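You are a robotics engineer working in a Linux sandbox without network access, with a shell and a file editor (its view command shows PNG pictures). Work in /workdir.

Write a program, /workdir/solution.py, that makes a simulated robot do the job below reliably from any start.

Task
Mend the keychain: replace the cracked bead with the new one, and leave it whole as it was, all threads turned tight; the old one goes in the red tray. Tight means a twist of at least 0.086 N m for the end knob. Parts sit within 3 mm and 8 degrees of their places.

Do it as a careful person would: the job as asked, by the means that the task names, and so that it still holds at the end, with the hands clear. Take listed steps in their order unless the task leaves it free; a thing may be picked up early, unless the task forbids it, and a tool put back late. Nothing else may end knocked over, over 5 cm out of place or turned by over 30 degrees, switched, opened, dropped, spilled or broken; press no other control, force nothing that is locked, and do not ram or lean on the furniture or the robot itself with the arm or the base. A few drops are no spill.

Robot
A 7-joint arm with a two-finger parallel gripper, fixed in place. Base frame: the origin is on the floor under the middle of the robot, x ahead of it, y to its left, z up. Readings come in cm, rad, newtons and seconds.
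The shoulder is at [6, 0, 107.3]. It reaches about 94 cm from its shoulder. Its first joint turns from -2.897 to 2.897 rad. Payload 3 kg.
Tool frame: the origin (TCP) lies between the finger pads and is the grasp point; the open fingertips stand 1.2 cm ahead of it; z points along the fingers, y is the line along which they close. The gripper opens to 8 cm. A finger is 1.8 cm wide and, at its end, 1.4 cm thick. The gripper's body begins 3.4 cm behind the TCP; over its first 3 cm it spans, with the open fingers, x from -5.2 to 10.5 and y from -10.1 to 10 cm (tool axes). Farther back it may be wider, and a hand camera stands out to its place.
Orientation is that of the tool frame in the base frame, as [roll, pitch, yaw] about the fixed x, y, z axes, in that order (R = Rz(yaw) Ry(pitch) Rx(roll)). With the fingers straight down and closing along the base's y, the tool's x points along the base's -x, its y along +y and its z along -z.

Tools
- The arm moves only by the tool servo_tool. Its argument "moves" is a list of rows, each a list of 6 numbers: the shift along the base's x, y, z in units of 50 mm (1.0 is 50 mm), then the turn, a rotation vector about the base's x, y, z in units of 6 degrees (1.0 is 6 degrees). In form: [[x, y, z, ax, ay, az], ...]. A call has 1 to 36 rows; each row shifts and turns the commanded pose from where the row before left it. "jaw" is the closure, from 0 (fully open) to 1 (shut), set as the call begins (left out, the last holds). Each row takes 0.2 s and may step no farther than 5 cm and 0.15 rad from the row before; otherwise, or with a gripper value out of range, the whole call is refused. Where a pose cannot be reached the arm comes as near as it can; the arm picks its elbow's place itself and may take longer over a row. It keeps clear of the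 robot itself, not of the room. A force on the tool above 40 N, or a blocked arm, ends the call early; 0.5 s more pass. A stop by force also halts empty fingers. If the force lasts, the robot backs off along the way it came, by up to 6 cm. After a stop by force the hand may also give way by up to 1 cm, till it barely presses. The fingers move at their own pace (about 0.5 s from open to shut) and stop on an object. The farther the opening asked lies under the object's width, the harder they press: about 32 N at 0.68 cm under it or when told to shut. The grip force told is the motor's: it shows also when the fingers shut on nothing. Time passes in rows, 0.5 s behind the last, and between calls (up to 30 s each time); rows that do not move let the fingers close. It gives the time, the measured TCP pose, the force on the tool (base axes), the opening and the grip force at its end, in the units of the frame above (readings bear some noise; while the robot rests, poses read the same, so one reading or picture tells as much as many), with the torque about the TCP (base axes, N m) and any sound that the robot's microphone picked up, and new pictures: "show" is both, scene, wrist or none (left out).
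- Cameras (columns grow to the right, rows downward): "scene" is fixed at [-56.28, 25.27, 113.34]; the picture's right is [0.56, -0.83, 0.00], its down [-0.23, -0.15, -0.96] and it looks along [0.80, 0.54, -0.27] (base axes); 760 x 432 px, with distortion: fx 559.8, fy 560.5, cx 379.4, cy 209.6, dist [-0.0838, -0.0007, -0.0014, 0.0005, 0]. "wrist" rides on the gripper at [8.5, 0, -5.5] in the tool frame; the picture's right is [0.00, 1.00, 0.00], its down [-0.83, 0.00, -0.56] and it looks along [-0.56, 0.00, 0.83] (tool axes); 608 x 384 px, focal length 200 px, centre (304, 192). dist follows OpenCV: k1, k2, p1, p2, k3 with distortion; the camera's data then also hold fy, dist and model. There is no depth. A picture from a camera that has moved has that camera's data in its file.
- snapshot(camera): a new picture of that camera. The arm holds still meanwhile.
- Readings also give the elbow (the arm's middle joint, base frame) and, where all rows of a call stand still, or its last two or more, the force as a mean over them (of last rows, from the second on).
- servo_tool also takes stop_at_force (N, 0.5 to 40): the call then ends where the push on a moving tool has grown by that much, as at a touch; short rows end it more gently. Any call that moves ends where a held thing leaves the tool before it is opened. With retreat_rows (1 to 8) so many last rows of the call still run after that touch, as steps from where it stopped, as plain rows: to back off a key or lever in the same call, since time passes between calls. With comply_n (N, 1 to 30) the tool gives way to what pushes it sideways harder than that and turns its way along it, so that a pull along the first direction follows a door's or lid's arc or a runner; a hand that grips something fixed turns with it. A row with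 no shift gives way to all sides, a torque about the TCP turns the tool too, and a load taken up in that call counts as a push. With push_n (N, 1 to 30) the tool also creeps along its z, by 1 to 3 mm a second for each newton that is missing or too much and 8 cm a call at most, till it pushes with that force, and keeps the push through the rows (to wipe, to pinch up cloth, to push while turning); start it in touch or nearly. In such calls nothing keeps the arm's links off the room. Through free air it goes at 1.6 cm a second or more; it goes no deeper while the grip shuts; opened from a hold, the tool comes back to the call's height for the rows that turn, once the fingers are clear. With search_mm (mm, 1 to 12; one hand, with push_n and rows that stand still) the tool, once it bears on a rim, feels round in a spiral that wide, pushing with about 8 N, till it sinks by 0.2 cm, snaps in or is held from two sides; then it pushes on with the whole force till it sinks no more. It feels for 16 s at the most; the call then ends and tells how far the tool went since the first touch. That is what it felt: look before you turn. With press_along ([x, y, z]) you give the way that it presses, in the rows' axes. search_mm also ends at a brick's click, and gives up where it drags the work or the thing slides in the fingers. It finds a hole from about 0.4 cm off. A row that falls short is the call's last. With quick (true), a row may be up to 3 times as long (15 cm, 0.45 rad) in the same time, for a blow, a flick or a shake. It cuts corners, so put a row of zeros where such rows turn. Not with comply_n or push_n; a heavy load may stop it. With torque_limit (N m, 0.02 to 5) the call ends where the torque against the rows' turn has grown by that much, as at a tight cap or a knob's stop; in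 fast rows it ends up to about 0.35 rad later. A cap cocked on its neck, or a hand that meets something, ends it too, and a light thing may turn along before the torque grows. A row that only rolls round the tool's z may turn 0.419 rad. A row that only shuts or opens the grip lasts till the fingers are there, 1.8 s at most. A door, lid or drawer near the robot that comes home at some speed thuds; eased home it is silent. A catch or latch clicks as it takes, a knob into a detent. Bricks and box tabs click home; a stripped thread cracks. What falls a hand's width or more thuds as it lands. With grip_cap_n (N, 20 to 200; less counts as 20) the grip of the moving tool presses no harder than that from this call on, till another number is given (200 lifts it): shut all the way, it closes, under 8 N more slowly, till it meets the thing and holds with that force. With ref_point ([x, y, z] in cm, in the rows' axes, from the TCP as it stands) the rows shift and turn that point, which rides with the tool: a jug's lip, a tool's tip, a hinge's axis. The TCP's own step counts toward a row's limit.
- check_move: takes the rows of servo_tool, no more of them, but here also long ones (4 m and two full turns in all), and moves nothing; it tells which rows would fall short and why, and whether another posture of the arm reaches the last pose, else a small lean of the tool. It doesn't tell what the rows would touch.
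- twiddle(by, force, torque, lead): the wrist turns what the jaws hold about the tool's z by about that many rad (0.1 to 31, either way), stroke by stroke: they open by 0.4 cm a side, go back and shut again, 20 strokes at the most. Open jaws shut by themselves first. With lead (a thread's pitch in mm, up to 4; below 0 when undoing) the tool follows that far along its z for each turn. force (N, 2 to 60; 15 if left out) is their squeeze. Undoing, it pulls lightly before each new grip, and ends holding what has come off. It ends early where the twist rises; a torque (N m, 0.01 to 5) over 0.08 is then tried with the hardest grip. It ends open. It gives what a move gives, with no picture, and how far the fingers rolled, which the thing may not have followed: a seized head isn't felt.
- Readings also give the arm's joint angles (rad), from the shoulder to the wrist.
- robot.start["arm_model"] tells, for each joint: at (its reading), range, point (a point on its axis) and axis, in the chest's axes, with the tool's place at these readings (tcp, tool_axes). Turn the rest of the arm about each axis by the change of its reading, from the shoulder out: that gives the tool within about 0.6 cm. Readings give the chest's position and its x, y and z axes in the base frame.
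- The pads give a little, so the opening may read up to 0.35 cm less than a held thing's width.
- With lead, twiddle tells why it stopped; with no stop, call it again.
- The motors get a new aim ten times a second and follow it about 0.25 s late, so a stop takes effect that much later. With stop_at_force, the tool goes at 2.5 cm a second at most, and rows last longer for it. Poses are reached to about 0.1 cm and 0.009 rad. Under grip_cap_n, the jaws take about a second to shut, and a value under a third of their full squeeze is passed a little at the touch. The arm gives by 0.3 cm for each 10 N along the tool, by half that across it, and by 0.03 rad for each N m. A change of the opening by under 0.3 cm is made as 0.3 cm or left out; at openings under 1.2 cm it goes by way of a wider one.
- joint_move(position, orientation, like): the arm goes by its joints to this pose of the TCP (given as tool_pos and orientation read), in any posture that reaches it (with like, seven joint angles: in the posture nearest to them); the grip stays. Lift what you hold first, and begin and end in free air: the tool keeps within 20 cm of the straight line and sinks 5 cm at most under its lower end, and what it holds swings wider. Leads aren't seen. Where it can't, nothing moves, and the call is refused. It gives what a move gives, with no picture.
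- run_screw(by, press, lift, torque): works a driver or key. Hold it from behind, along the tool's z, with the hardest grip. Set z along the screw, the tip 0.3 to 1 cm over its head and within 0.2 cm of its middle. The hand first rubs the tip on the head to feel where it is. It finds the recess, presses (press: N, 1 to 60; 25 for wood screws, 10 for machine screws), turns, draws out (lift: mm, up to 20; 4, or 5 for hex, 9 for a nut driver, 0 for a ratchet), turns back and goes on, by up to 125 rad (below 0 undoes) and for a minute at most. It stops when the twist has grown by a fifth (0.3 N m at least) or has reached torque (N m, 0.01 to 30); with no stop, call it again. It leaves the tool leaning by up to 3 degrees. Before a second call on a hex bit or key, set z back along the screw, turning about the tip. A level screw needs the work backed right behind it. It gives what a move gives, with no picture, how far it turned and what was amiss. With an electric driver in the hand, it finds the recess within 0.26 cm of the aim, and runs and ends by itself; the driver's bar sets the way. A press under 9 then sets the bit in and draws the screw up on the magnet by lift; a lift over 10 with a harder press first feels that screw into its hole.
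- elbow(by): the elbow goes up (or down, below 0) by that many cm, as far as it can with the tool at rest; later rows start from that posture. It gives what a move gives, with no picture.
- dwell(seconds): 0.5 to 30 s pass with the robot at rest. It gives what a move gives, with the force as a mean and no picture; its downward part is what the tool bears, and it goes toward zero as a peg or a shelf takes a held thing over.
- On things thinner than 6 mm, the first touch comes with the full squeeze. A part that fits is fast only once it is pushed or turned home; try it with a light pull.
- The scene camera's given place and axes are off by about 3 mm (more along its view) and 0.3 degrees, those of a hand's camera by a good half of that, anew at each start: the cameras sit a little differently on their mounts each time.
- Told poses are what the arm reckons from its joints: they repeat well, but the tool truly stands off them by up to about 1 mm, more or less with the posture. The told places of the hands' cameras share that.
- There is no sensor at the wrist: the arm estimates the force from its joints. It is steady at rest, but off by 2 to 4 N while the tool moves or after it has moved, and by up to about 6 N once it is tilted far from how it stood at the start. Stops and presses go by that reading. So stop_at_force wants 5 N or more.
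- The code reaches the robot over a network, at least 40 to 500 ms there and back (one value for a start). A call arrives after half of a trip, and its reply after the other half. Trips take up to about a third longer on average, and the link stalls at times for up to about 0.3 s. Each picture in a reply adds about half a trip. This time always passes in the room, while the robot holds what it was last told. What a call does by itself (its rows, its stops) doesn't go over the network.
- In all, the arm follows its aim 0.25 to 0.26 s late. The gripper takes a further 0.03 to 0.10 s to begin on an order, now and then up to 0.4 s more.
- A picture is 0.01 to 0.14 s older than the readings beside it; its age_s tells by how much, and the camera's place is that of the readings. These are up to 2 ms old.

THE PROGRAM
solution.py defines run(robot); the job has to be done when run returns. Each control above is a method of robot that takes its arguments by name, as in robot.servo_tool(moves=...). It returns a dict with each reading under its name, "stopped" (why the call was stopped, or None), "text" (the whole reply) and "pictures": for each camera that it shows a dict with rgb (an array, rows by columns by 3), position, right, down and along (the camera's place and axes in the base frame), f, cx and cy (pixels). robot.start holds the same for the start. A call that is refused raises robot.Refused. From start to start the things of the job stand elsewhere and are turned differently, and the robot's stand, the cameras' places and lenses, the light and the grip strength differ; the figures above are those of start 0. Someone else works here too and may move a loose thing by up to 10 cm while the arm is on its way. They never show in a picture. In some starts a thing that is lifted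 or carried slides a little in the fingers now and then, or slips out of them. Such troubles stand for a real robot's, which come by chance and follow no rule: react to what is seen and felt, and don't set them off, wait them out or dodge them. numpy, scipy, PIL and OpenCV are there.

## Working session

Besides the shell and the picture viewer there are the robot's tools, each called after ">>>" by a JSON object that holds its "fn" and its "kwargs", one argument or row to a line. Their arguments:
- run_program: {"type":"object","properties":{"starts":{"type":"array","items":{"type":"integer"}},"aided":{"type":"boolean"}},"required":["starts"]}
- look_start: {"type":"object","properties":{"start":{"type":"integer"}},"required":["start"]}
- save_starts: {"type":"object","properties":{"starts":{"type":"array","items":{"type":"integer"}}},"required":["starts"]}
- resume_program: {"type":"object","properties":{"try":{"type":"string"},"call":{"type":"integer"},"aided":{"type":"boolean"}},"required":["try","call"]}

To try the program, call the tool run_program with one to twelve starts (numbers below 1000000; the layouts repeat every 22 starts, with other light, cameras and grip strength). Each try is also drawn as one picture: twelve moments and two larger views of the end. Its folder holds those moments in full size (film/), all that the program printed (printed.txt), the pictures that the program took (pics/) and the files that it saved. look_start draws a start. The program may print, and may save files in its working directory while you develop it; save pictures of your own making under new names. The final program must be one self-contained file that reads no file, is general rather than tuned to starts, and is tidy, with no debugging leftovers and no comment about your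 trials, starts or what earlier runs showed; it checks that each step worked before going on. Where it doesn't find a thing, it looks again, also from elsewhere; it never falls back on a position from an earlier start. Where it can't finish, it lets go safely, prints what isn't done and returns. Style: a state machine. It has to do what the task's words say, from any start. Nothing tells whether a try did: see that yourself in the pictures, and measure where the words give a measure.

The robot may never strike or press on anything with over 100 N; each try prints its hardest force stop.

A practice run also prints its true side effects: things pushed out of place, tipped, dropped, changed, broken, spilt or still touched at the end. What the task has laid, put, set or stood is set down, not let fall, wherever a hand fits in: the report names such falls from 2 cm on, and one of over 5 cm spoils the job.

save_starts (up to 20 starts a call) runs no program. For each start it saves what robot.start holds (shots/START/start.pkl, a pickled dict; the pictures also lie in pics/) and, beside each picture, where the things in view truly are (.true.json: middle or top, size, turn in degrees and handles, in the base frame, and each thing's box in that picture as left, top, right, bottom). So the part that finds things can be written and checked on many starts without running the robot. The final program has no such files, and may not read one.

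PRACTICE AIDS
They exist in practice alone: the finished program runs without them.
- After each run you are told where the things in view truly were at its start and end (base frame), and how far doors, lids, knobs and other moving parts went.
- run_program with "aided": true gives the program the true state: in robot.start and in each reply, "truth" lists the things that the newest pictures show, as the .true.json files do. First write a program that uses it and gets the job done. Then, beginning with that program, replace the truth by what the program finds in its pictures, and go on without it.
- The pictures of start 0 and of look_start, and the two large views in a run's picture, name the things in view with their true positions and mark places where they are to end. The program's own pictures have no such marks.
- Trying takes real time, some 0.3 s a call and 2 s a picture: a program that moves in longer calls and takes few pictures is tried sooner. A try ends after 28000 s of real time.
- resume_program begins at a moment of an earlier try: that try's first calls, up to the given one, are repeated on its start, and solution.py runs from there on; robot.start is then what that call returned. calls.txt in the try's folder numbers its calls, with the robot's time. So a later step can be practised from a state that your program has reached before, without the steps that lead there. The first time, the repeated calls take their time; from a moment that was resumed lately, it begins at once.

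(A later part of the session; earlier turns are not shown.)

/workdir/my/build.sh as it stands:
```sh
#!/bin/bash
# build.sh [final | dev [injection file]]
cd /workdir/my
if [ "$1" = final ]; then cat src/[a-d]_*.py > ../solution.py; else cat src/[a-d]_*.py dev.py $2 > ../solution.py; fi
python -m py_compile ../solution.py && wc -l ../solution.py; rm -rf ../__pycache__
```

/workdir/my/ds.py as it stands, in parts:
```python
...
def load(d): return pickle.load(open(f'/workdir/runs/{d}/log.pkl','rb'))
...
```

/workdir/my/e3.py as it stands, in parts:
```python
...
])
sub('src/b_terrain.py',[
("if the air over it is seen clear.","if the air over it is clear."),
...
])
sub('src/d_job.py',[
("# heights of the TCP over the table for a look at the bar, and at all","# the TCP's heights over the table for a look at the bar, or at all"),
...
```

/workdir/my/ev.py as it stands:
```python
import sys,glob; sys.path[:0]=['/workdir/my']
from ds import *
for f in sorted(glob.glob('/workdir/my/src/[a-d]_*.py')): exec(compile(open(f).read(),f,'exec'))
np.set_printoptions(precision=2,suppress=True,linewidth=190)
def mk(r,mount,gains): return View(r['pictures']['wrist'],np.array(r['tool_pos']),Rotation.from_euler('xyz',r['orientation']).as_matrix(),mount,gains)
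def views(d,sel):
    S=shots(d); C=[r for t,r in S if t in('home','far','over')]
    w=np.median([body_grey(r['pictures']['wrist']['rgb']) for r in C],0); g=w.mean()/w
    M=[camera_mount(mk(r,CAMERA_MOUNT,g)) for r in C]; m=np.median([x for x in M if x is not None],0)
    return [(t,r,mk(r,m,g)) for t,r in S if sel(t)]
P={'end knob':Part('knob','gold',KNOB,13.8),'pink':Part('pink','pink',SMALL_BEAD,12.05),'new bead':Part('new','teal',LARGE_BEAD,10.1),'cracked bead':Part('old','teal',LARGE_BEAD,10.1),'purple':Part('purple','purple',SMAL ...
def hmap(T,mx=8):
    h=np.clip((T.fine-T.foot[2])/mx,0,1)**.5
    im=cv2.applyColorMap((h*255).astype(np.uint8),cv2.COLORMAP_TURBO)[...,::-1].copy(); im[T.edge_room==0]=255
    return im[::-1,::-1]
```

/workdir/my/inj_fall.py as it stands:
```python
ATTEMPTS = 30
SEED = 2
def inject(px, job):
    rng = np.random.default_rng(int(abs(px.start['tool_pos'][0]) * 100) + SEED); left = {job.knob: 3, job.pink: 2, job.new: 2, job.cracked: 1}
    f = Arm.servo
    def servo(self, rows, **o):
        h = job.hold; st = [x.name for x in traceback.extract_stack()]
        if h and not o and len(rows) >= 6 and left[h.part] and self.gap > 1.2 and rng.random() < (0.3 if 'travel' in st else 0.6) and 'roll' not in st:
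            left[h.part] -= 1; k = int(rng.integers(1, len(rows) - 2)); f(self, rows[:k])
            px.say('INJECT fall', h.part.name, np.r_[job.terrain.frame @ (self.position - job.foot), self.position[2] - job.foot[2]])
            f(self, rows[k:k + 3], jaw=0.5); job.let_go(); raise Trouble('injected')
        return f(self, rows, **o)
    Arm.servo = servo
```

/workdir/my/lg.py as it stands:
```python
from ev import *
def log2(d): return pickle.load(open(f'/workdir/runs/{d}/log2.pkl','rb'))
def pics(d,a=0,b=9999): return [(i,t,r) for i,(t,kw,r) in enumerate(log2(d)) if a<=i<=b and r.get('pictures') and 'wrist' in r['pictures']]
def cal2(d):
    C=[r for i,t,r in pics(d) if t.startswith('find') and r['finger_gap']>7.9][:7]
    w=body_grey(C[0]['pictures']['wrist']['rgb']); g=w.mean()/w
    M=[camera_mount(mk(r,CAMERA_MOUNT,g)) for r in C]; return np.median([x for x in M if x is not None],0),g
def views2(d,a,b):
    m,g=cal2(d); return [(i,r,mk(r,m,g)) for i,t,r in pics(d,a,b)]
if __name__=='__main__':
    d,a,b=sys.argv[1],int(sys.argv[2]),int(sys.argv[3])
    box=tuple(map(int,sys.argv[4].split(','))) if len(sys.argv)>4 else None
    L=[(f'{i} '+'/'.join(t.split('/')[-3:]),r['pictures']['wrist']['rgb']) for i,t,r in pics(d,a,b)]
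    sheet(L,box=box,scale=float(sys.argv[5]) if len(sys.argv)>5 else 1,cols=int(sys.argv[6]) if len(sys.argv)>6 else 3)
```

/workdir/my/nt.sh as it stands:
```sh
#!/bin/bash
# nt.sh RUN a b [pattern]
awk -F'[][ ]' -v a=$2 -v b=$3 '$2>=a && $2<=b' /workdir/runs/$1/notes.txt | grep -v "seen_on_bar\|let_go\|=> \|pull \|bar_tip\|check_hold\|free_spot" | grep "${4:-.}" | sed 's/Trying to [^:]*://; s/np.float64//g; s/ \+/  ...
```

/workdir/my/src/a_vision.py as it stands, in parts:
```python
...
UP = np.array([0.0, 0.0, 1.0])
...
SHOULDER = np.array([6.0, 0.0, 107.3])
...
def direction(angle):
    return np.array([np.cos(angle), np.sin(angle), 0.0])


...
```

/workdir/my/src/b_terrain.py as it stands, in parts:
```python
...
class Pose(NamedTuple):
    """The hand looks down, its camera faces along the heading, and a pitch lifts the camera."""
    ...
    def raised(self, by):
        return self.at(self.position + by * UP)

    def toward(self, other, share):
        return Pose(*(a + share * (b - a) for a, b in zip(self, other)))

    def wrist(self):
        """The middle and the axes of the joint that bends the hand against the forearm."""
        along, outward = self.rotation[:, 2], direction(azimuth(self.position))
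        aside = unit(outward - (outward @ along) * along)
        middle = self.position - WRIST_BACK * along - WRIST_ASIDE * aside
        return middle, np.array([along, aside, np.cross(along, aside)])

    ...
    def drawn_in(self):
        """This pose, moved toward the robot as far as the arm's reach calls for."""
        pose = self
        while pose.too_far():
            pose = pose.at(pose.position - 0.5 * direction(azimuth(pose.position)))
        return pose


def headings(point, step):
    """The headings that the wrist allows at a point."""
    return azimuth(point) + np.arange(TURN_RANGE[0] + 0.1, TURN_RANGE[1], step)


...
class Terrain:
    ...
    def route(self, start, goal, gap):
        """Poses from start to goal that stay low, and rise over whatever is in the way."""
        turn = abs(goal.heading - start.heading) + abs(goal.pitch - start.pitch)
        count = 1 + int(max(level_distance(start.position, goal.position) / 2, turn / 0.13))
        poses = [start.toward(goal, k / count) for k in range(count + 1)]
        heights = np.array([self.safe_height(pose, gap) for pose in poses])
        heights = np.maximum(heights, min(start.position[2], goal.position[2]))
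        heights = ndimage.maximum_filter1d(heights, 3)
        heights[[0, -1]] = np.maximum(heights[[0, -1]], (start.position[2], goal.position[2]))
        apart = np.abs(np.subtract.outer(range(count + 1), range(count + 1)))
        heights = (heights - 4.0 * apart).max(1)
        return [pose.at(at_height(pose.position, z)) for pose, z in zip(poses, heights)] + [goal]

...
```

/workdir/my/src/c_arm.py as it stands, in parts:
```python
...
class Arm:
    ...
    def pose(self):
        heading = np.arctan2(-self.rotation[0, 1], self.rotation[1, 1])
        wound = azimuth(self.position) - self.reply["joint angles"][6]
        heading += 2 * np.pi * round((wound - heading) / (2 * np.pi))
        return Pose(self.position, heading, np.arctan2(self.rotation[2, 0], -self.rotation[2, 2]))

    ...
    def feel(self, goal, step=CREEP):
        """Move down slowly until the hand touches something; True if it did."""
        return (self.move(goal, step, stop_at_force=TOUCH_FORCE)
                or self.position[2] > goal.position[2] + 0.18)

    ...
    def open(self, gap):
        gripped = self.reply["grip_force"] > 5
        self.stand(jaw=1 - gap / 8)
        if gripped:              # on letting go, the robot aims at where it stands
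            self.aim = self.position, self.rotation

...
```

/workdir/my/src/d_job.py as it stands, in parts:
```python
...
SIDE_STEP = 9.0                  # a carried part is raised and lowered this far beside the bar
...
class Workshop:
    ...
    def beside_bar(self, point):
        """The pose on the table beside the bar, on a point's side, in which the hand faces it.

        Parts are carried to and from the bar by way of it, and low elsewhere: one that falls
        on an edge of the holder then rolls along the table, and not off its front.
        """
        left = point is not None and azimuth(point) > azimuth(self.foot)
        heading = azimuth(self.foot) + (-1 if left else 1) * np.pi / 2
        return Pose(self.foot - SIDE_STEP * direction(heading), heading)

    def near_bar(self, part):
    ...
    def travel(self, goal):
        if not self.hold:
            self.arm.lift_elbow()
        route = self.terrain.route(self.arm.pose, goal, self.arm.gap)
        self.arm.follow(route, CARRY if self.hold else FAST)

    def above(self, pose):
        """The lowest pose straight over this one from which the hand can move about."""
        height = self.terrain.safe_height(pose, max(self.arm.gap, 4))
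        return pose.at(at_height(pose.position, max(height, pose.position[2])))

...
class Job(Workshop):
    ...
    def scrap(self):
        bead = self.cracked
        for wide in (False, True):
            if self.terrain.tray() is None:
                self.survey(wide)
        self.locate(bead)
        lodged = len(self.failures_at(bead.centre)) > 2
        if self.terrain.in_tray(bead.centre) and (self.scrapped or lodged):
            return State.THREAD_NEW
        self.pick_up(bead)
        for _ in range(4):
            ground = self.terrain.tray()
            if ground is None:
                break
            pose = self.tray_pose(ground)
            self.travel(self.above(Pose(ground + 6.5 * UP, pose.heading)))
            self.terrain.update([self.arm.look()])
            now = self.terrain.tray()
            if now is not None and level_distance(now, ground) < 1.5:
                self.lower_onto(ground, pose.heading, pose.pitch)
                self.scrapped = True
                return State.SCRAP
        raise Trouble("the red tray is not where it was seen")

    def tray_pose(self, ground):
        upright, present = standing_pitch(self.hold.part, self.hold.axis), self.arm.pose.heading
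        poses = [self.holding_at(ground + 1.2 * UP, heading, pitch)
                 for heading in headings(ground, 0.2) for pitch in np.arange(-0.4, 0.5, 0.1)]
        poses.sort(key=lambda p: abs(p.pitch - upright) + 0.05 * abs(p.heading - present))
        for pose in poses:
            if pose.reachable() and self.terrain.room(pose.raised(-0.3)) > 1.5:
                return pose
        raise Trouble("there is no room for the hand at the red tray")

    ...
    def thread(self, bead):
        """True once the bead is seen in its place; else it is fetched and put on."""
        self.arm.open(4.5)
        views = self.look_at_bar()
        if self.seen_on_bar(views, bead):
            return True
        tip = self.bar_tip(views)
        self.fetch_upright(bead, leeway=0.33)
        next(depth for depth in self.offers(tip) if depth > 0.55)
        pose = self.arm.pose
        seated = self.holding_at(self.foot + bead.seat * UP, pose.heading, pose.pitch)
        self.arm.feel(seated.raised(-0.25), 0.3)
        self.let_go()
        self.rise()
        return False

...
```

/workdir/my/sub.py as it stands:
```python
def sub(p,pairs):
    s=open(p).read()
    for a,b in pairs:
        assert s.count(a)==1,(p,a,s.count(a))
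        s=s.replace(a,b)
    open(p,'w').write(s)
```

>>> {"fn": "run_program", "kwargs": {
  "starts": [77,78,79,80,81,82,83,84,85,86,87],
  "aided": true
}}

```text
start 77: the program ran to its end; ended at 701 s after 341 calls; force stops 0; side effects: none; picture: runs/039_start77/film.png
truly, at the start (base frame, cm): small bead middle [48.4, 45.6, 79.5], turned -45.0 degrees; small bead middle [48.4, 45.6, 81.2], turned -45.0 degrees; spacer bead middle [48.4, 45.6, 82.5], turned -45.0 degrees; new bead middle [38.7, 57.8, 75.7], turned -22.0 degrees; small bead middle [48.4, 45.6, 86.0], turned -45.0 degrees; end knob middle [48.4, 45.6, 87.8], turned -45.0 degrees; cracked bead middle [48.4, 45.6, 84.1], turned -45.0 degrees; red tray top [44.6, 37.7, 74.4], turned -41.0 degrees
truly, at the end (base frame, cm): small bead middle [48.4, 45.6, 79.5], turned -49.0 degrees; small bead middle [48.4, 45.6, 81.2], turned -49.0 degrees; spacer bead middle [48.4, 45.6, 82.5], turned -50.0 degrees; new bead middle [48.4, 45.6, 84.1], turned -36.0 degrees; small bead middle [48.4, 45.6, 86.0], turned -42.0 degrees; end knob middle [48.4, 45.6, 87.8], turned -61.0 degrees; cracked bead middle [44.9, 37.7, 75.5], turned -73.0 degrees; red tray top [44.6, 37.7, 74.4], turned -41.0 degrees; keychain bar middle [48.4, 45.6, 81.3], turned -49.0 degrees; scrap tray middle [44.6, 37.7, 74.9], turned -41.0 degrees; large bead middle [40.8, 62.8, 75.7], turned -22.0 degrees; bead peg board middle [32.2, 63.4, 74.7], turned -22.0 degrees
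0 troubles; The keychain is mended.

start 78: the program ran to its end; ended at 748 s after 343 calls; force stops 0; side effects: none; picture: runs/039_start78/film.png
truly, at the start (base frame, cm): small bead middle [7.0, 66.5, 79.5], turned 0.0 degrees; small bead middle [7.0, 66.5, 81.2], turned 0.0 degrees; spacer bead middle [7.0, 66.5, 82.5], turned 0.0 degrees; new bead middle [-10.6, 59.5, 75.7], turned -27.0 degrees; small bead middle [7.0, 66.5, 86.0], turned 0.0 degrees; end knob middle [7.0, 66.5, 87.8], turned 0.0 degrees; cracked bead middle [7.0, 66.5, 84.1], turned 0.0 degrees; red tray top [26.0, 65.5, 74.4], turned 0.0 degrees; keychain bar middle [7.0, 66.5, 81.3], turned 0.0 degrees; scrap tray middle [26.0, 65.5, 74.9], turned 0.0 degrees; large bead middle [-8.1, 64.3, 75.7], turned -27.0 degrees
truly, at the end (base frame, cm): small bead middle [7.0, 66.5, 79.5], turned -4.0 degrees; small bead middle [7.0, 66.5, 81.2], turned -4.0 degrees; spacer bead middle [7.0, 66.5, 82.5], turned -4.0 degrees; new bead middle [7.0, 66.5, 84.1], turned -43.0 degrees; small bead middle [7.0, 66.5, 86.0], turned -4.0 degrees; end knob middle [7.0, 66.5, 87.8], turned -18.0 degrees; cracked bead middle [26.1, 65.5, 75.5], turned 6.0 degrees; red tray top [26.0, 65.5, 74.4], turned 0.0 degrees; keychain bar middle [7.0, 66.5, 81.3], turned -4.0 degrees; large bead middle [-8.1, 64.3, 75.7], turned -27.0 degrees; scrap tray middle [26.0, 65.5, 74.9], turned 0.0 degrees; bead peg board middle [-16.6, 65.6, 74.7], turned -27.0 degrees
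0 troubles; The keychain is mended.

start 79: the program ran to its end; ended at 695 s after 340 calls; force stops 0; side effects: none; picture: runs/039_start79/film.png
truly, at the start (base frame, cm): small bead middle [52.0, 56.2, 79.5], turned -45.0 degrees; small bead middle [52.0, 56.2, 81.2], turned -45.0 degrees; spacer bead middle [52.0, 56.2, 82.5], turned -45.0 degrees; new bead middle [34.5, 58.7, 75.7], turned -73.0 degrees; small bead middle [52.0, 56.2, 86.0], turned -45.0 degrees; end knob middle [52.0, 56.2, 87.8], turned -45.0 degrees; cracked bead middle [52.0, 56.2, 84.1], turned -45.0 degrees; red tray top [64.7, 42.1, 74.4], turned -45.0 degrees
truly, at the end (base frame, cm): small bead middle [51.9, 56.2, 79.5], turned -47.0 degrees; small bead middle [51.9, 56.2, 81.2], turned -47.0 degrees; spacer bead middle [51.9, 56.2, 82.5], turned -47.0 degrees; new bead middle [51.9, 56.2, 84.1], turned -84.0 degrees; small bead middle [51.9, 56.2, 86.0], turned -48.0 degrees; end knob middle [52.0, 56.2, 87.8], turned -43.0 degrees; cracked bead middle [64.7, 42.1, 75.5], turned -37.0 degrees; red tray top [64.7, 42.1, 74.4], turned -45.0 degrees; keychain bar middle [52.0, 56.2, 81.3], turned -48.0 degrees; large bead middle [39.7, 60.2, 75.7], turned -73.0 degrees; scrap tray middle [64.7, 42.1, 74.9], turned -45.0 degrees; bead peg board middle [34.8, 67.2, 74.7], turned -73.0 degrees
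0 troubles; The keychain is mended.

start 80: the program ran to its end; ended at 824 s after 345 calls; force stops 0; side effects: none; picture: runs/039_start80/film.png
truly, at the start (base frame, cm): small bead middle [7.0, 71.5, 79.5], turned 0.0 degrees; small bead middle [7.0, 71.5, 81.2], turned 0.0 degrees; spacer bead middle [7.0, 71.5, 82.5], turned 0.0 degrees; new bead middle [-5.6, 59.2, 75.7], turned 4.0 degrees; small bead middle [7.0, 71.5, 86.0], turned 0.0 degrees; end knob middle [7.0, 71.5, 87.8], turned 0.0 degrees; cracked bead middle [7.0, 71.5, 84.1], turned 0.0 degrees; red tray top [26.0, 70.5, 74.4], turned 0.0 degrees; large bead middle [-5.9, 64.6, 75.7], turned 4.0 degrees; bead peg board middle [-13.9, 61.4, 74.7], turned 4.0 degrees; keychain bar middle [7.0, 71.5, 81.3], turned 0.0 degrees
truly, at the end (base frame, cm): small bead middle [7.0, 71.5, 79.5], turned -5.0 degrees; small bead middle [7.0, 71.5, 81.2], turned -5.0 degrees; spacer bead middle [7.0, 71.5, 82.5], turned -5.0 degrees; new bead middle [7.0, 71.5, 84.1], turned -7.0 degrees; small bead middle [7.0, 71.5, 86.0], turned -7.0 degrees; end knob middle [7.0, 71.5, 87.8], turned -138.0 degrees; cracked bead middle [26.0, 70.6, 75.5], turned 3.0 degrees; red tray top [26.0, 70.5, 74.4], turned 0.0 degrees; keychain bar middle [7.0, 71.5, 81.3], turned -4.0 degrees; large bead middle [-5.9, 64.6, 75.7], turned 4.0 degrees; bead peg board middle [-13.9, 61.4, 74.7], turned 4.0 degrees; scrap tray middle [26.0, 70.5, 74.9], turned 0.0 degrees; leaflet middle [14.3, 92.0, 87.3], turned 2.0 degrees
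1 troubles; The keychain is mended.

start 81: the program ran to its end; ended at 755 s after 380 calls; force stops 0; side effects: none; picture: runs/039_start81/film.png
truly, at the start (base frame, cm): small bead middle [2.0, 71.5, 79.5], turned 0.0 degrees; small bead middle [2.0, 71.5, 81.2], turned 0.0 degrees; spacer bead middle [2.0, 71.5, 82.5], turned 0.0 degrees; new bead middle [-15.5, 64.9, 75.7], turned -3.0 degrees; small bead middle [2.0, 71.5, 86.0], turned 0.0 degrees; end knob middle [2.0, 71.5, 87.8], turned 0.0 degrees; cracked bead middle [2.0, 71.5, 84.1], turned 0.0 degrees; red tray top [21.0, 70.5, 74.4], turned 0.0 degrees; keychain bar middle [2.0, 71.5, 81.3], turned 0.0 degrees; large bead middle [-15.2, 70.3, 75.7], turned -3.0 degrees; scrap tray middle [21.0, 70.5, 74.9], turned 0.0 degrees
truly, at the end (base frame, cm): small bead middle [2.0, 71.5, 79.5], turned -3.0 degrees; small bead middle [2.0, 71.5, 81.2], turned -3.0 degrees; spacer bead middle [2.0, 71.5, 82.5], turned -3.0 degrees; new bead middle [2.0, 71.5, 84.1], turned -17.0 degrees; small bead middle [2.0, 71.5, 86.0], turned 14.0 degrees; end knob middle [2.0, 71.5, 87.8], turned 5.0 degrees; cracked bead middle [20.9, 70.7, 75.5], turned 7.0 degrees; red tray top [21.0, 70.5, 74.4], turned 0.0 degrees; keychain bar middle [2.0, 71.5, 81.3], turned -3.0 degrees; large bead middle [-15.2, 70.3, 75.7], turned -3.0 degrees; scrap tray middle [21.0, 70.5, 74.9], turned 0.0 degrees; bead peg board middle [-23.4, 68.0, 74.7], turned -3.0 degrees; leaflet middle [-8.0, 90.8, 87.3], turned 7.0 degrees
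2 troubles; The keychain is mended.

start 82: the program ran to its end; ended at 699 s after 335 calls; force stops 0; side effects: none; picture: runs/039_start82/film.png
truly, at the start (base frame, cm): small bead middle [12.0, 66.5, 79.5], turned 0.0 degrees; small bead middle [12.0, 66.5, 81.2], turned 0.0 degrees; spacer bead middle [12.0, 66.5, 82.5], turned 0.0 degrees; new bead middle [3.4, 52.7, 75.7], turned 7.0 degrees; small bead middle [12.0, 66.5, 86.0], turned 0.0 degrees; end knob middle [12.0, 66.5, 87.8], turned 0.0 degrees; cracked bead middle [12.0, 66.5, 84.1], turned 0.0 degrees; red tray top [31.0, 65.5, 74.4], turned 0.0 degrees; bead peg board middle [-5.0, 54.4, 74.7], turned 7.0 degrees
truly, at the end (base frame, cm): small bead middle [12.1, 66.5, 79.5], turned 1.0 degrees; small bead middle [12.1, 66.5, 81.2], turned 1.0 degrees; spacer bead middle [12.1, 66.5, 82.5], turned 1.0 degrees; new bead middle [12.1, 66.5, 84.1], turned 1.0 degrees; small bead middle [12.1, 66.5, 86.0], turned -3.0 degrees; end knob middle [12.1, 66.5, 87.8], turned 0.0 degrees; cracked bead middle [31.0, 65.4, 75.5], turned 6.0 degrees; red tray top [31.0, 65.5, 74.4], turned 0.0 degrees; keychain bar middle [12.1, 66.5, 81.3], turned -4.0 degrees; large bead middle [2.7, 58.1, 75.7], turned 7.0 degrees; bead peg board middle [-5.0, 54.4, 74.7], turned 7.0 degrees; scrap tray middle [31.0, 65.5, 74.9], turned 0.0 degrees; leaflet middle [1.9, 87.0, 87.3], turned 6.0 degrees
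0 troubles; The keychain is mended.

start 83: the program ran to its end; ended at 978 s after 539 calls; force stops 0; side effects: none; picture: runs/039_start83/film.png
truly, at the start (base frame, cm): small bead middle [17.0, 76.5, 79.5], turned 0.0 degrees; small bead middle [17.0, 76.5, 81.2], turned 0.0 degrees; spacer bead middle [17.0, 76.5, 82.5], turned 0.0 degrees; new bead middle [7.4, 64.6, 75.7], turned -3.0 degrees; small bead middle [17.0, 76.5, 86.0], turned 0.0 degrees; end knob middle [17.0, 76.5, 87.8], turned 0.0 degrees; cracked bead middle [17.0, 76.5, 84.1], turned 0.0 degrees; red tray top [36.0, 75.5, 74.4], turned 0.0 degrees
truly, at the end (base frame, cm): small bead middle [17.0, 76.5, 79.5], turned 3.0 degrees; small bead middle [17.0, 76.5, 81.2], turned 3.0 degrees; spacer bead middle [17.0, 76.5, 82.5], turned 3.0 degrees; new bead middle [7.4, 64.6, 75.7], turned -3.0 degrees; small bead middle [31.8, 66.4, 74.8], turned 8.0 degrees; end knob middle [26.1, 69.1, 74.9], turned 174.0 degrees; cracked bead middle [46.0, 67.4, 75.1], turned 129.0 degrees; red tray top [36.0, 75.5, 74.4], turned 0.0 degrees; keychain bar middle [17.0, 76.5, 81.3], turned 3.0 degrees; large bead middle [7.7, 70.0, 75.7], turned -3.0 degrees; bead peg board middle [-0.6, 67.8, 74.7], turned -3.0 degrees; scrap tray middle [36.0, 75.5, 74.9], turned 0.0 degrees; leaflet middle [7.8, 98.7, 87.3], turned 19.0 degrees
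15 troubles; Not done: put the cracked bead in the red tray; thread the new bead; thread the

start 84: the program ran to its end; ended at 702 s after 337 calls; force stops 0; side effects: none; picture: runs/039_start84/film.png
truly, at the start (base frame, cm): small bead middle [41.4, 45.6, 79.5], turned -45.0 degrees; small bead middle [41.4, 45.6, 81.2], turned -45.0 degrees; spacer bead middle [41.4, 45.6, 82.5], turned -45.0 degrees; new bead middle [25.7, 50.8, 75.7], turned -58.0 degrees; small bead middle [41.4, 45.6, 86.0], turned -45.0 degrees; end knob middle [41.4, 45.6, 87.8], turned -45.0 degrees; cracked bead middle [41.4, 45.6, 84.1], turned -45.0 degrees; red tray top [54.1, 31.5, 74.4], turned -45.0 degrees; bead peg board middle [23.7, 59.1, 74.7], turned -58.0 degrees
truly, at the end (base frame, cm): small bead middle [41.3, 45.6, 79.5], turned -49.0 degrees; small bead middle [41.3, 45.6, 81.2], turned -49.0 degrees; spacer bead middle [41.3, 45.6, 82.5], turned -49.0 degrees; new bead middle [41.4, 45.7, 84.1], turned -78.0 degrees; small bead middle [41.4, 45.7, 86.0], turned -74.0 degrees; end knob middle [41.3, 45.6, 87.8], turned -69.0 degrees; cracked bead middle [54.2, 31.5, 75.5], turned -41.0 degrees; red tray top [54.1, 31.5, 74.4], turned -45.0 degrees; keychain bar middle [41.3, 45.6, 81.3], turned -49.0 degrees; large bead middle [30.3, 53.7, 75.7], turned -58.0 degrees; scrap tray middle [54.1, 31.5, 74.9], turned -45.0 degrees; bead peg board middle [23.7, 59.1, 74.7], turned -58.0 degrees; leaflet middle [55.6, 61.6, 87.3], turned -34.0 degrees
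1 troubles; The keychain is mended.

start 85: the program ran to its end; ended at 697 s after 331 calls; force stops 0; side effects: none; picture: runs/039_start85/film.png
truly, at the start (base frame, cm): small bead middle [2.0, 66.5, 79.5], turned 0.0 degrees; small bead middle [2.0, 66.5, 81.2], turned 0.0 degrees; spacer bead middle [2.0, 66.5, 82.5], turned 0.0 degrees; new bead middle [-10.0, 59.7, 75.7], turned -20.0 degrees; small bead middle [2.0, 66.5, 86.0], turned 0.0 degrees; end knob middle [2.0, 66.5, 87.8], turned 0.0 degrees; cracked bead middle [2.0, 66.5, 84.1], turned 0.0 degrees; red tray top [21.0, 65.5, 74.4], turned 0.0 degrees
truly, at the end (base frame, cm): small bead middle [2.1, 66.5, 79.5], turned -1.0 degrees; small bead middle [2.1, 66.5, 81.2], turned -1.0 degrees; spacer bead middle [2.1, 66.5, 82.5], turned -1.0 degrees; new bead middle [2.1, 66.5, 84.1], turned -28.0 degrees; small bead middle [2.0, 66.5, 86.0], turned -20.0 degrees; end knob middle [2.0, 66.5, 87.8], turned -149.0 degrees; cracked bead middle [20.8, 65.4, 75.5], turned 6.0 degrees; red tray top [21.0, 65.5, 74.4], turned 0.0 degrees; keychain bar middle [2.0, 66.5, 81.3], turned -4.0 degrees; large bead middle [-8.2, 64.8, 75.7], turned -20.0 degrees; scrap tray middle [21.0, 65.5, 74.9], turned 0.0 degrees; bead peg board middle [-16.7, 65.0, 74.7], turned -20.0 degrees
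0 troubles; The keychain is mended.

start 86: the program ran to its end; ended at 818 s after 348 calls; force stops 0; side effects: none; picture: runs/039_start86/film.png
truly, at the start (base frame, cm): small bead middle [2.0, 76.5, 79.5], turned 0.0 degrees; small bead middle [2.0, 76.5, 81.2], turned 0.0 degrees; spacer bead middle [2.0, 76.5, 82.5], turned 0.0 degrees; new bead middle [-15.6, 62.3, 75.7], turned -21.0 degrees; small bead middle [2.0, 76.5, 86.0], turned 0.0 degrees; end knob middle [2.0, 76.5, 87.8], turned 0.0 degrees; cracked bead middle [2.0, 76.5, 84.1], turned 0.0 degrees; red tray top [21.0, 75.5, 74.4], turned 0.0 degrees
truly, at the end (base frame, cm): small bead middle [2.0, 76.5, 79.5], turned -2.0 degrees; small bead middle [2.0, 76.5, 81.2], turned -2.0 degrees; spacer bead middle [2.0, 76.5, 82.5], turned -2.0 degrees; new bead middle [2.0, 76.6, 84.1], turned -38.0 degrees; small bead middle [2.1, 76.6, 86.0], turned 5.0 degrees; end knob middle [2.0, 76.5, 87.8], turned -12.0 degrees; cracked bead middle [20.9, 75.5, 75.5], turned 8.0 degrees; red tray top [21.0, 75.5, 74.4], turned 0.0 degrees; keychain bar middle [2.0, 76.5, 81.3], turned -4.0 degrees; large bead middle [-13.6, 67.4, 75.7], turned -21.0 degrees; scrap tray middle [21.0, 75.5, 74.9], turned 0.0 degrees; bead peg board middle [-22.1, 67.9, 74.7], turned -21.0 degrees; leaflet middle [2.8, 97.8, 87.3], turned 9.0 degrees
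0 troubles; The keychain is mended.

start 87: the program ran to its end; ended at 1089 s after 488 calls; force stops 0; side effects: none; picture: runs/039_start87/film.png
truly, at the start (base frame, cm): small bead middle [12.0, 76.5, 79.5], turned 0.0 degrees; small bead middle [12.0, 76.5, 81.2], turned 0.0 degrees; spacer bead middle [12.0, 76.5, 82.5], turned 0.0 degrees; new bead middle [-2.3, 71.1, 75.7], turned 27.0 degrees; small bead middle [12.0, 76.5, 86.0], turned 0.0 degrees; end knob middle [12.0, 76.5, 87.8], turned 0.0 degrees; cracked bead middle [12.0, 76.5, 84.1], turned 0.0 degrees; red tray top [31.0, 75.5, 74.4], turned 0.0 degrees
truly, at the end (base frame, cm): small bead middle [12.1, 76.5, 79.5], turned -4.0 degrees; small bead middle [12.1, 76.5, 81.2], turned -4.0 degrees; spacer bead middle [12.1, 76.5, 82.5], turned -4.0 degrees; new bead middle [12.0, 76.5, 84.1], turned 23.0 degrees; small bead middle [12.0, 76.6, 86.0], turned 4.0 degrees; end knob middle [12.1, 76.5, 87.8], turned -91.0 degrees; cracked bead middle [31.3, 75.6, 75.5], turned 33.0 degrees; red tray top [31.4, 75.5, 74.4], turned 3.0 degrees; keychain bar middle [12.1, 76.5, 81.3], turned -4.0 degrees; large bead middle [-4.7, 75.9, 75.7], turned 27.0 degrees; bead peg board middle [-10.7, 69.9, 74.7], turned 27.0 degrees; scrap tray middle [31.4, 75.5, 74.9], turned 3.0 degrees
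2 troubles; The keychain is mended.
```

```bash
cd /workdir/my; ./nt.sh 039_start83 150 999 . 170 | head -50; for r in 80 81 84 87; do echo == $r; grep ">>" ../runs/039_start$r/notes.txt | cut -c1-170; done
```

```text
[160 256] pink bead at [31.77 66.35 74.87] -> [31.8 66.39 74.92] tilt 0 | err [-0. -0.01 0.12] tilt 0 yaw 8.0
[172 276] take cracked bead [ 0.03 -0. 0.38] [-0. -0. -1.] gap 2.46
[175 285] >> the arm fell short of its aim
[194 317] cracked bead at [39.82 66.2 75.05] -> [39.88 66.22 75.2 ] tilt 0 | err [-0.02 0.02 0.1 ] tilt 0 yaw 36.0
[194 317] BG [0. 0. 0.4] turn 1.90 pitch 0.00 gap 3.9 room 18.3
[200 331] take cracked bead [0.06 0. 0.46] [-0. -0. -1.] gap 2.43
[202 336] >> the arm fell short of its aim
[221 368] cracked bead at [46.05 67.4 75.17] -> [46.08 67.42 75.15] tilt 0 | err [0.08 0.02 0.05] tilt 0 yaw 66.0
[221 368] BG [0. 0. 0.4] turn 1.90 pitch 0.00 gap 3.9 room 23.8
[226 381] take cracked bead [0.09 0. 0.4 ] [ 0. 0. -1.] gap 2.43
[228 386] >> the arm fell short of its aim
[247 419] cracked bead at [39.84 66.2 75.12] -> [39.84 66.19 75.17] tilt 0 | err [ 0.04 -0.01 0.07] tilt 0 yaw 101.0
[247 419] BG [0. 0. 0.4] turn 1.90 pitch 0.00 gap 3.9 room 18.3
[252 432] take cracked bead [-0.17 -0. 0.36] [-0. -0. -1.] gap 2.4
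[254 436] >> the arm fell short of its aim
[268 456] >> the arm fell short of its aim
[279 476] cracked bead at [46.1 67.35 75.17] -> [46.02 67.32 75.18] tilt 0 | err [0.02 0.02 0.08] tilt 0 yaw 131.0
[279 476] BG [0. 0. 0.4] turn 1.90 pitch 0.00 gap 3.9 room 23.8
[284 489] take cracked bead [0.14 0. 0.36] [ 0.01 -0. -1. ] gap 2.4
[286 494] >> the arm fell short of its aim
[305 527] cracked bead at [39.79 66.17 75.16] -> [39.76 66.15 75.15] tilt 0 | err [-0.04 -0.05 0.05] tilt 0 yaw 169.0
[305 527] BG [0. 0. 0.4] turn 1.90 pitch 0.00 gap 3.9 room 18.2
[311 541] take cracked bead [-0. 0. 0.28] [ 0. -0. -1.] gap 2.4
[313 546] >> the arm fell short of its aim
[332 578] cracked bead at [46.09 67.36 75.16] -> [46.08 67.36 75.18] tilt 0 | err [-0.02 0.06 0.08] tilt 0 yaw -159.0
[332 578] BG [0. 0. 0.4] turn 1.90 pitch 0.00 gap 3.9 room 23.8
[337 591] take cracked bead [0.06 0. 0.38] [ 0. 0. -1.] gap 2.4
[339 596] >> the arm fell short of its aim
[358 629] cracked bead at [39.86 66.26 75.17] -> [39.85 66.25 75.17] tilt 0 | err [0.05 0.05 0.07] tilt 0 yaw -120.0
[358 629] BG [0. 0. 0.4] turn 1.90 pitch 0.00 gap 3.9 room 18.3
[364 643] take cracked bead [-0.01 0. 0.32] [-0. 0. -1.] gap 2.4
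[366 648] >> the arm fell short of its aim
[385 680] cracked bead at [46. 67.34 75.15] -> [46.03 67.36 75.2 ] tilt 0 | err [0.03 0.06 0.1 ] tilt 0 yaw -88.0
[385 680] BG [0. 0. 0.4] turn 1.90 pitch 0.00 gap 3.9 room 23.8
[390 692] take cracked bead [-0.05 -0. 0.42] [ 0. 0. -1.] gap 2.4
[392 697] >> the arm fell short of its aim
[411 730] cracked bead at [39.85 66.2 75.23] -> [39.84 66.21 75.16] tilt 0 | err [0.04 0.01 0.06] tilt 0 yaw -48.0
[411 730] BG [0. 0. 0.4] turn 1.90 pitch 0.00 gap 3.9 room 18.3
[417 744] take cracked bead [-0.03 0. 0.3 ] [ 0. 0. -1.] gap 2.4
[419 749] >> the arm fell short of its aim
[438 780] cracked bead at [46.06 67.33 75.13] -> [45.99 67.33 75.18] tilt 0 | err [-0.01 0.03 0.08] tilt 0 yaw -15.0
[438 780] BG [0. 0. 0.4] turn 1.90 pitch 0.00 gap 3.9 room 23.8
[443 794] take cracked bead [ 0.14 -0. 0.38] [ 0. -0. -1.] gap 2.4
[445 798] >> the arm fell short of its aim
[464 831] cracked bead at [39.9 66.3 75.18] -> [39.91 66.29 75.16] tilt 0 | err [ 0.01 -0.01 0.06] tilt 0 yaw 24.0
[464 831] BG [0. 0. 0.4] turn 1.90 pitch 0.00 gap 3.9 room 18.3
[470 846] take cracked bead [-0.01 -0. 0.28] [ 0. -0. -1.] gap 2.4
[472 850] >> the arm fell short of its aim
[492 884] cracked bead at [46.02 67.39 75.14] -> [45.96 67.39 75.18] tilt 0 | err [-0.04 -0.01 0.08] tilt 0 yaw 57.0
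[492 884] BG [0. 0. 0.4] turn 1.90 pitch 0.00 gap 3.9 room 23.7
== 80
[142 267] >> Trying to put the pink bead aside: stopped in row 11: the held thing left the tool; the commanded pose is now the measured one
[345 823] >> The keychain is mended.
== 81
[131 197] >> Trying to put the pink bead aside: the fingers met something over the pink bead
[258 421] >> Trying to thread the pink bead: the fingers met something beside the pink bead
[380 755] >> The keychain is mended.
== 84
[112 169] >> Trying to put the end knob aside: stopped in row 7: the held thing left the tool; the commanded pose is now the measured one
[337 702] >> The keychain is mended.
== 87
[283 534] >> Trying to start the end knob on its thread: stopped in row 1: the held thing left the tool; the commanded pose is now the measured one
[343 662] >> Trying to start the end knob on its thread: stopped in row 9: the held thing left the tool; the commanded pose is now the measured one
[488 1089] >> The keychain is mended.
```

View /workdir/runs/039_start83/film.png

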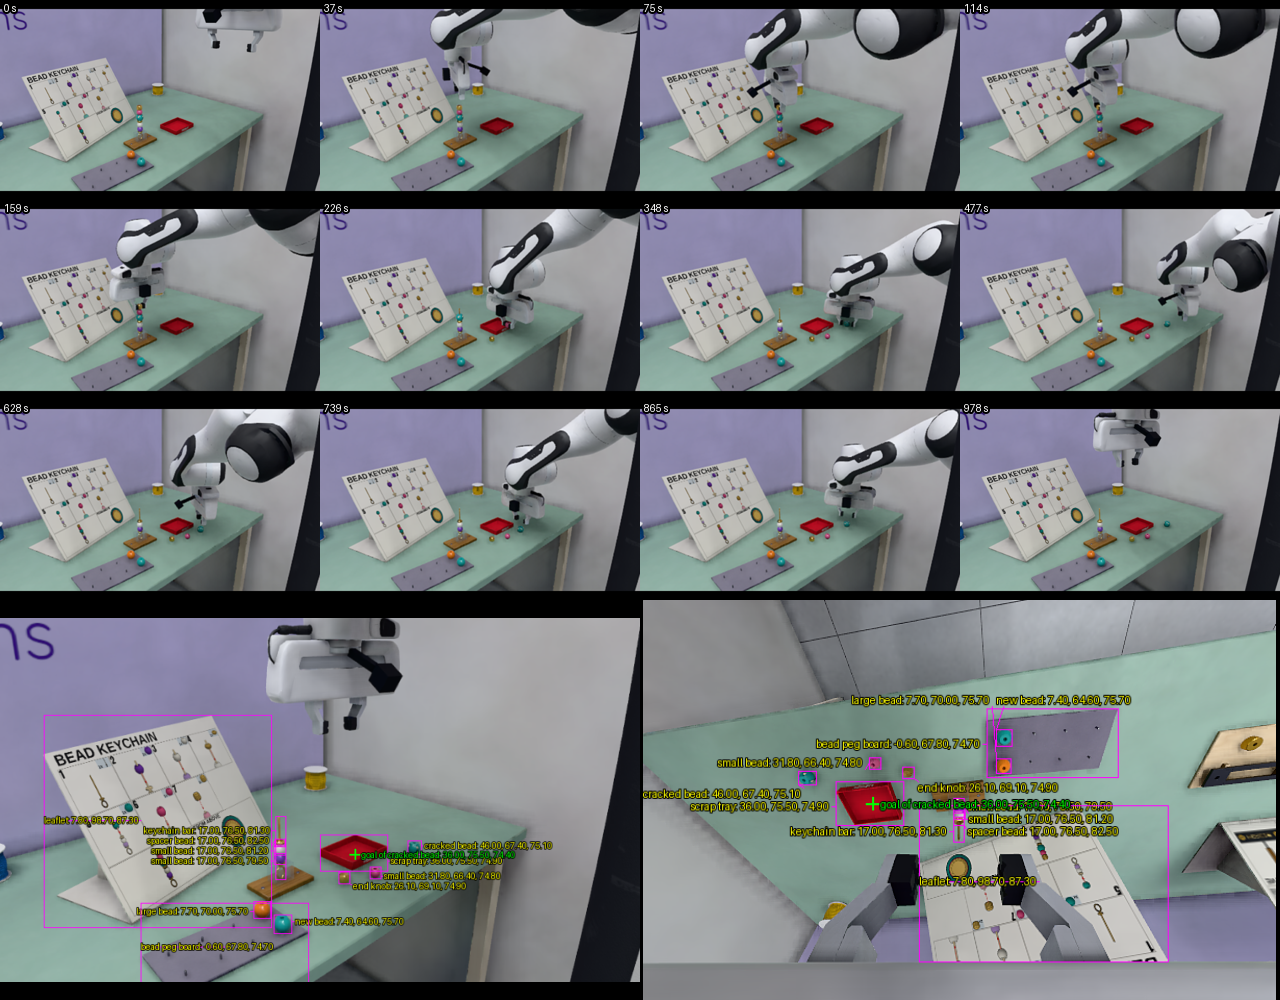

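```bash
cd /workdir/my; cat > t46.py <<'E'
from lg import *
d=sys.argv[1]; L=log2(d)
for s in sys.argv[2:]:
    a,b=map(int,s.split('-'))
    for i in range(a,b+1):
        t,kw,r=L[i]
        if 'tool_pos' not in r: continue
        R=Rotation.from_euler('xyz',r['orientation']).as_matrix(); p=Pose(np.array(r['tool_pos']),np.arctan2(-R[0,1],R[1,1]),np.arctan2(R[2,0],-R[2,2]))
        sh=np.array(kw['moves']).sum(0)[:3]*5 if 'moves' in kw else None
        print(i,'/'.join(t.split('/')[-2:]),p.position,'h%.2f p%.2f'%(p.heading,p.pitch),'wrist %.1f'%np.linalg.norm(p.wrist()[0]-SHOULDER),'asked',sh,np.array(r['joint angles']),r['contact_force'],(r['stopped'] or '')[:40])
    print()
E
python t46.py 039_start83 173-176 265-268; python t46.py 039_start81 128-132 254-259;  ./nt.sh 039_start81 120 290 . 150
```

```text
173 take_off_bar/carry_off_bar [25.84 75.28 91.37] h2.99 p-0.00 wrist 69.2 asked [ 8.98 -1.25  6.95] [ 1.32  0.94 -0.01  1.03  0.01  1.17 -1.68] [-1.7, 1.6, -1.0] 
174 carry_off_bar/travel [25.86 75.26 76.81] h2.99 p-0.00 wrist 69.7 asked [  0.03  -0.01 -14.69] [ 1.32  1.18 -0.02  0.98  0.02  0.98 -1.69] [-0.9, -0.2, -1.0] 
175 scrap/travel [33.91 75.31 79.03] h-2.73 p-0.00 wrist 71.9 asked [10.1   0.23  4.17] [ 1.2   1.42  0.06  0.47 -0.06  1.25 -2.32] [0.0, 2.3, -1.7] 
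176 rise/move [33.92 75.29 79.22] h-2.73 p-0.00 wrist 71.9 asked [0.   0.   0.18] [ 1.21  1.38  0.02  0.53 -0.02  1.23 -2.33] [0.4, 0.7, -1.4] 

265 locate/open [46.17 67.32 79.72] h-2.75 p0.00 wrist 69.9 asked [0 0 0] [ 0.9   1.17  0.24  0.94 -0.25  1.06 -2.41] [-0.2, 1.0, 0.3] 
266 examine/travel [46.11 67.43 79.73] h-2.74 p0.00 wrist 70.0 asked [-0.07  0.03 -0.01] [ 0.91  1.17  0.24  0.94 -0.25  1.06 -2.42] [-0.3, 0.2, -0.9] 
267 examine/look [46.12 67.42 79.73] h-2.74 p0.00 wrist 70.0 asked [0 0 0] [ 0.91  1.17  0.24  0.94 -0.25  1.06 -2.42] [-0.4, 0.0, -1.0] 
268 examine/travel [44.42 69.74 79.92] h2.89 p-0.14 wrist 71.9 asked [-3.47  5.48 -0.99] [ 0.98  1.42  0.22  0.46 -0.09  1.32 -1.85] [1.1, 0.3, -1.3] 

128 look_at_bar/look [ 2.01 71.53 91.28] h0.42 p0.00 wrist 63.0 asked [0 0 0] [ 1.59  0.69  0.05  1.48 -0.04  0.98  1.22] [-0.2, -1.0, 1.0] 
129 take_off_bar/open [ 2.02 71.53 91.27] h0.42 p0.00 wrist 63.0 asked [0 0 0] [ 1.59  0.69  0.05  1.48 -0.04  0.98  1.22] [0.2, -1.1, 1.3] 
130 take_off_bar/move [ 2.04 71.53 91.31] h-3.08 p-0.00 wrist 63.0 asked [ 0.01 -0.02  0.01] [ 1.23  0.76  0.52  1.47 -0.41  1.02 -1.36] [0.1, 1.8, -1.0] 
131 feel/move [ 2.03 71.53 88.36] h-3.08 p-0.00 wrist 62.9 asked [ 0.   -0.01 -4.96] [ 1.23  0.8   0.51  1.48 -0.43  0.98 -1.34] [1.3, -0.6, -0.1] stopped in row 4: the force on the tool 
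132 recover/open [ 2.03 71.54 88.37] h-3.08 p-0.00 wrist 62.9 asked [0 0 0] [ 1.23  0.8   0.51  1.48 -0.43  0.98 -1.34] [1.2, -0.5, -0.1] 

254 pick_up/open [12.12 68.01 79.64] h-2.65 p-0.00 wrist 59.9 asked [0 0 0] [ 1.03  0.88  0.52  1.62 -0.56  0.81 -1.83] [-0.3, 2.3, 1.5] 
255 travel/lift_elbow [12.14 68.02 79.68] h-2.65 p-0.00 wrist 59.9 asked None [ 1.27  0.8   0.24  1.64 -0.25  0.74 -2.  ] [-0.3, 1.7, 1.2] 
256 pick_up/travel [12.09 68.07 79.6 ] h-3.05 p-0.00 wrist 60.0 asked [-0.02  0.02 -0.04] [ 1.33  0.79  0.17  1.64 -0.18  0.72 -1.64] [1.9, -0.5, 0.7] 
257 pick_up/look [12.1  68.06 79.59] h-3.05 p-0.00 wrist 60.0 asked [0 0 0] [ 1.33  0.79  0.17  1.64 -0.18  0.72 -1.65] [2.0, -0.4, 0.6] 
258 feel/move [12.11 68.09 76.57] h-3.05 p-0.01 wrist 60.4 asked [ 0.01 -0.01 -4.32] [ 1.35  0.85  0.15  1.62 -0.17  0.68 -1.65] [-0.3, 1.1, 1.7] stopped in row 10: the force on the tool
259 recover/open [12.13 68.12 76.62] h-3.05 p-0.01 wrist 60.4 asked [0 0 0] [ 1.35  0.85  0.15  1.62 -0.17  0.68 -1.66] [0.0, 1.0, 1.6] 

[131 197] >> the fingers met something over the pink bead
[144 218] take pink bead [0.01 0. 0.36] [ 0. -0. -1.] gap 1.84
[165 257] pink bead at [12.21 68.09 74.88] -> [12.1 68.06 74.85] tilt 0 | err [0. 0.06 0.05] tilt 0 yaw -4.0
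[178 277] take cracked bead [-0. -0. 0.41] [-0. 0. -1.] gap 2.38
[196 313] cracked bead at [20.93 70.65 75.43] -> [20.97 70.64 75.54] tilt 0 | err [ 0.07 -0.06 0.04] tilt 0 yaw 7.0
[216 351] new bead at [-15.62 65.02 74.94] -> [-15.45 64.96 75.7 ] tilt 0 | err [0.05 0.06 0. ] tilt 0 yaw -3.0
[216 351] BG [0. 0. 0.4] turn -1.70 pitch 0.00 gap 3.9 room 12.0
[221 358] take new bead [-0.02 -0. 0.42] [-0. 0. -1.] gap 2.48
[227 371] offer depth 0.78
[253 413] pink bead at [12.1 68.06 74.85] -> [12.12 68.04 74.91] tilt 0 | err [0.02 0.04 0.11] tilt 0 yaw -4.0
[253 413] BG [0. 0. 0.4] turn 1.75 pitch 0.00 gap 3.4 room 3.9
[258 421] >> the fingers met something beside the pink bead
[277 452] pink bead at [12.12 68.04 74.91] -> [12.12 68.05 74.91] tilt 0 | err [0.02 0.05 0.11] tilt 0 yaw -4.0
[277 452] BG [0. 0. 0.4] turn 1.30 pitch 0.00 gap 3.4 room 4.2
[282 461] take pink bead [-0.03 0. 0.44] [ 0. 0. -1.] gap 1.9
[288 473] offer depth 0.84
```

```bash
cd /workdir/my; python - <<'E'
from sub import sub
sub('src/b_terrain.py',[
('''        """Poses from start to goal that stay low, and rise over whatever is in the way."""''',
 '''        """Poses from start to goal that stay low and in reach, and rise over what is in the way."""'''),
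('''        poses = [start.toward(goal, k / count) for k in range(count + 1)]
''','''        poses = [start, *(start.toward(goal, k / count).drawn_in() for k in range(1, count)), goal]
'''),
])
sub('src/d_job.py',[
('''        return Pose(self.foot - SIDE_STEP * direction(heading), heading)
''','''        return Pose(self.foot - SIDE_STEP * direction(heading), heading).drawn_in()
'''),
('''            self.travel(self.above(Pose(ground + 6.5 * UP, pose.heading)))
''','''            self.travel(self.above(pose.raised(5)))
'''),
('''                 for heading in headings(ground, 0.2) for pitch in np.arange(-0.4, 0.5, 0.1)]
''','''                 for heading in headings(ground, 0.2) for pitch in np.arange(-0.4, 0.75, 0.1)]
'''),
('''        self.arm.feel(seated.raised(-0.25), 0.3)
''','''        for _ in range(3):       # a touch well over the seat is a snag, or noise
            self.arm.feel(seated.raised(-0.25), 0.3)
            if self.arm.position[2] < seated.position[2] + 0.8:
                break
'''),
])
E
grep -n "def drawn_in" -A8 src/b_terrain.py; grep -n "travel(\|arm.move(" src/d_job.py | cut -c1-130; python - <<'E'
import pickle
L=pickle.load(open('/workdir/my/layouts.pkl','rb')); print(type(L), (list(L.items())[0] if isinstance(L,dict) else L[0]).__repr__()[:600])
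E
```

```text
48:    def drawn_in(self):
49-        """This pose, moved toward the robot as far as the arm's reach calls for."""
50-        pose = self
51-        while pose.too_far():
52-            pose = pose.at(pose.position - 0.5 * direction(azimuth(pose.position)))
53-        return pose
54-
55-
56-def headings(point, step):
68:    def travel(self, goal):
80:        self.arm.move(self.above(self.arm.pose), GENTLE)
89:        arm.move(arm.pose.at(at_height(arm.position, high[2])).drawn_in())
93:            arm.move(around_shoulder(angle, radius, high[2])._replace(heading=heading).drawn_in())
114:                self.travel(self.over_bar(height + 1, turn))
115:            self.arm.move(self.over_bar(height, turn))
177:                self.travel(pose)
244:        self.arm.move(grasp.at(at_height(grasp.position, self.foot[2] + HOVER)))
256:        self.travel(self.above(beside))
316:        self.travel(self.above(start))
332:        self.travel(self.above(grasp))
344:            arm.move(arm.pose.raised(0.1))
390:        self.travel(self.above(self.holding_at(ground + 3 * UP, heading, pitch)))
394:        self.arm.move(resting.raised(1.2), GENTLE)
427:            self.travel(self.above(Pose(ground + 6 * UP, heading)))
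442:        self.travel(self.above(beside))
443:        self.travel(Pose(beside.position + HOVER * UP, heading, pitch))
448:            self.arm.move(over.raised(0.5), CARRY)
451:            self.arm.move(over.raised(0.8), GENTLE)
536:            arm.move(around_shoulder(FRONT + turn, LOOKOUT_RADIUS, LOOKOUT_HEIGHT))
569:        self.arm.move(self.arm.pose.raised(by), GENTLE)
579:        arm.move(start.raised(3))
582:            arm.move(start, GENTLE)
592:            arm.move(gripped, GENTLE)
603:                self.travel(self.arm.pose.raised(1.5))
640:            self.travel(self.above(pose.raised(5)))
709:            arm.move(arm.pose.raised(-0.1), CREEP)
714:                arm.move(started.raised(0.05), GENTLE)
724:        arm.move(grasp.raised(3))
726:        arm.move(grasp, GENTLE)
730:        arm.move(grasp.at(at_height(self.foot, grasp.position[2])), CREEP)
744:            arm.move(arm.pose.at(self.foot + height * UP), GENTLE)
750:        arm.move(self.over_bar(knob.seat + 0.3, 0.25))
752:        arm.move(self.over_bar(knob.seat + 0.3, -0.25))
<class 'dict'> (0, {'new bead': {'name': 'new bead', 'centre': [-9.0, 63.6, 75.7], 'size': [2.5, 2.4, 2.2], 'yaw': 23.0, 'tilt': 0, 'foot_top_z': [74.6, 76.8]}, 'keychain bar': {'name': 'keychain bar', 'centre': [2.0, 71.5, 81.3], 'size': [2.3, 1.8, 12.3], 'yaw': 0.0, 'tilt': 0, 'foot_top_z': [75.2, 87.5]}, 'leaflet': {'name': 'leaflet', 'centre': [-4.4, 95.6, 87.3], 'size': [42.0, 19.3, 26.5], 'yaw': 15.0, 'tilt': 0, 'foot_top_z': [74.0, 100.5]}, 'scrap tray': {'name': 'scrap tray', 'centre': [21.0, 70.5, 74.9], 'size': [11.0, 9.0, 1.8], 'yaw': 0.0, 'tilt': 0, 'foot_top_z': [74.0, 75.8]}, 'bead peg board': 
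```

```bash
cd /workdir/my; ./build.sh dev inj_fall.py
```

```text
1634 ../solution.py
```

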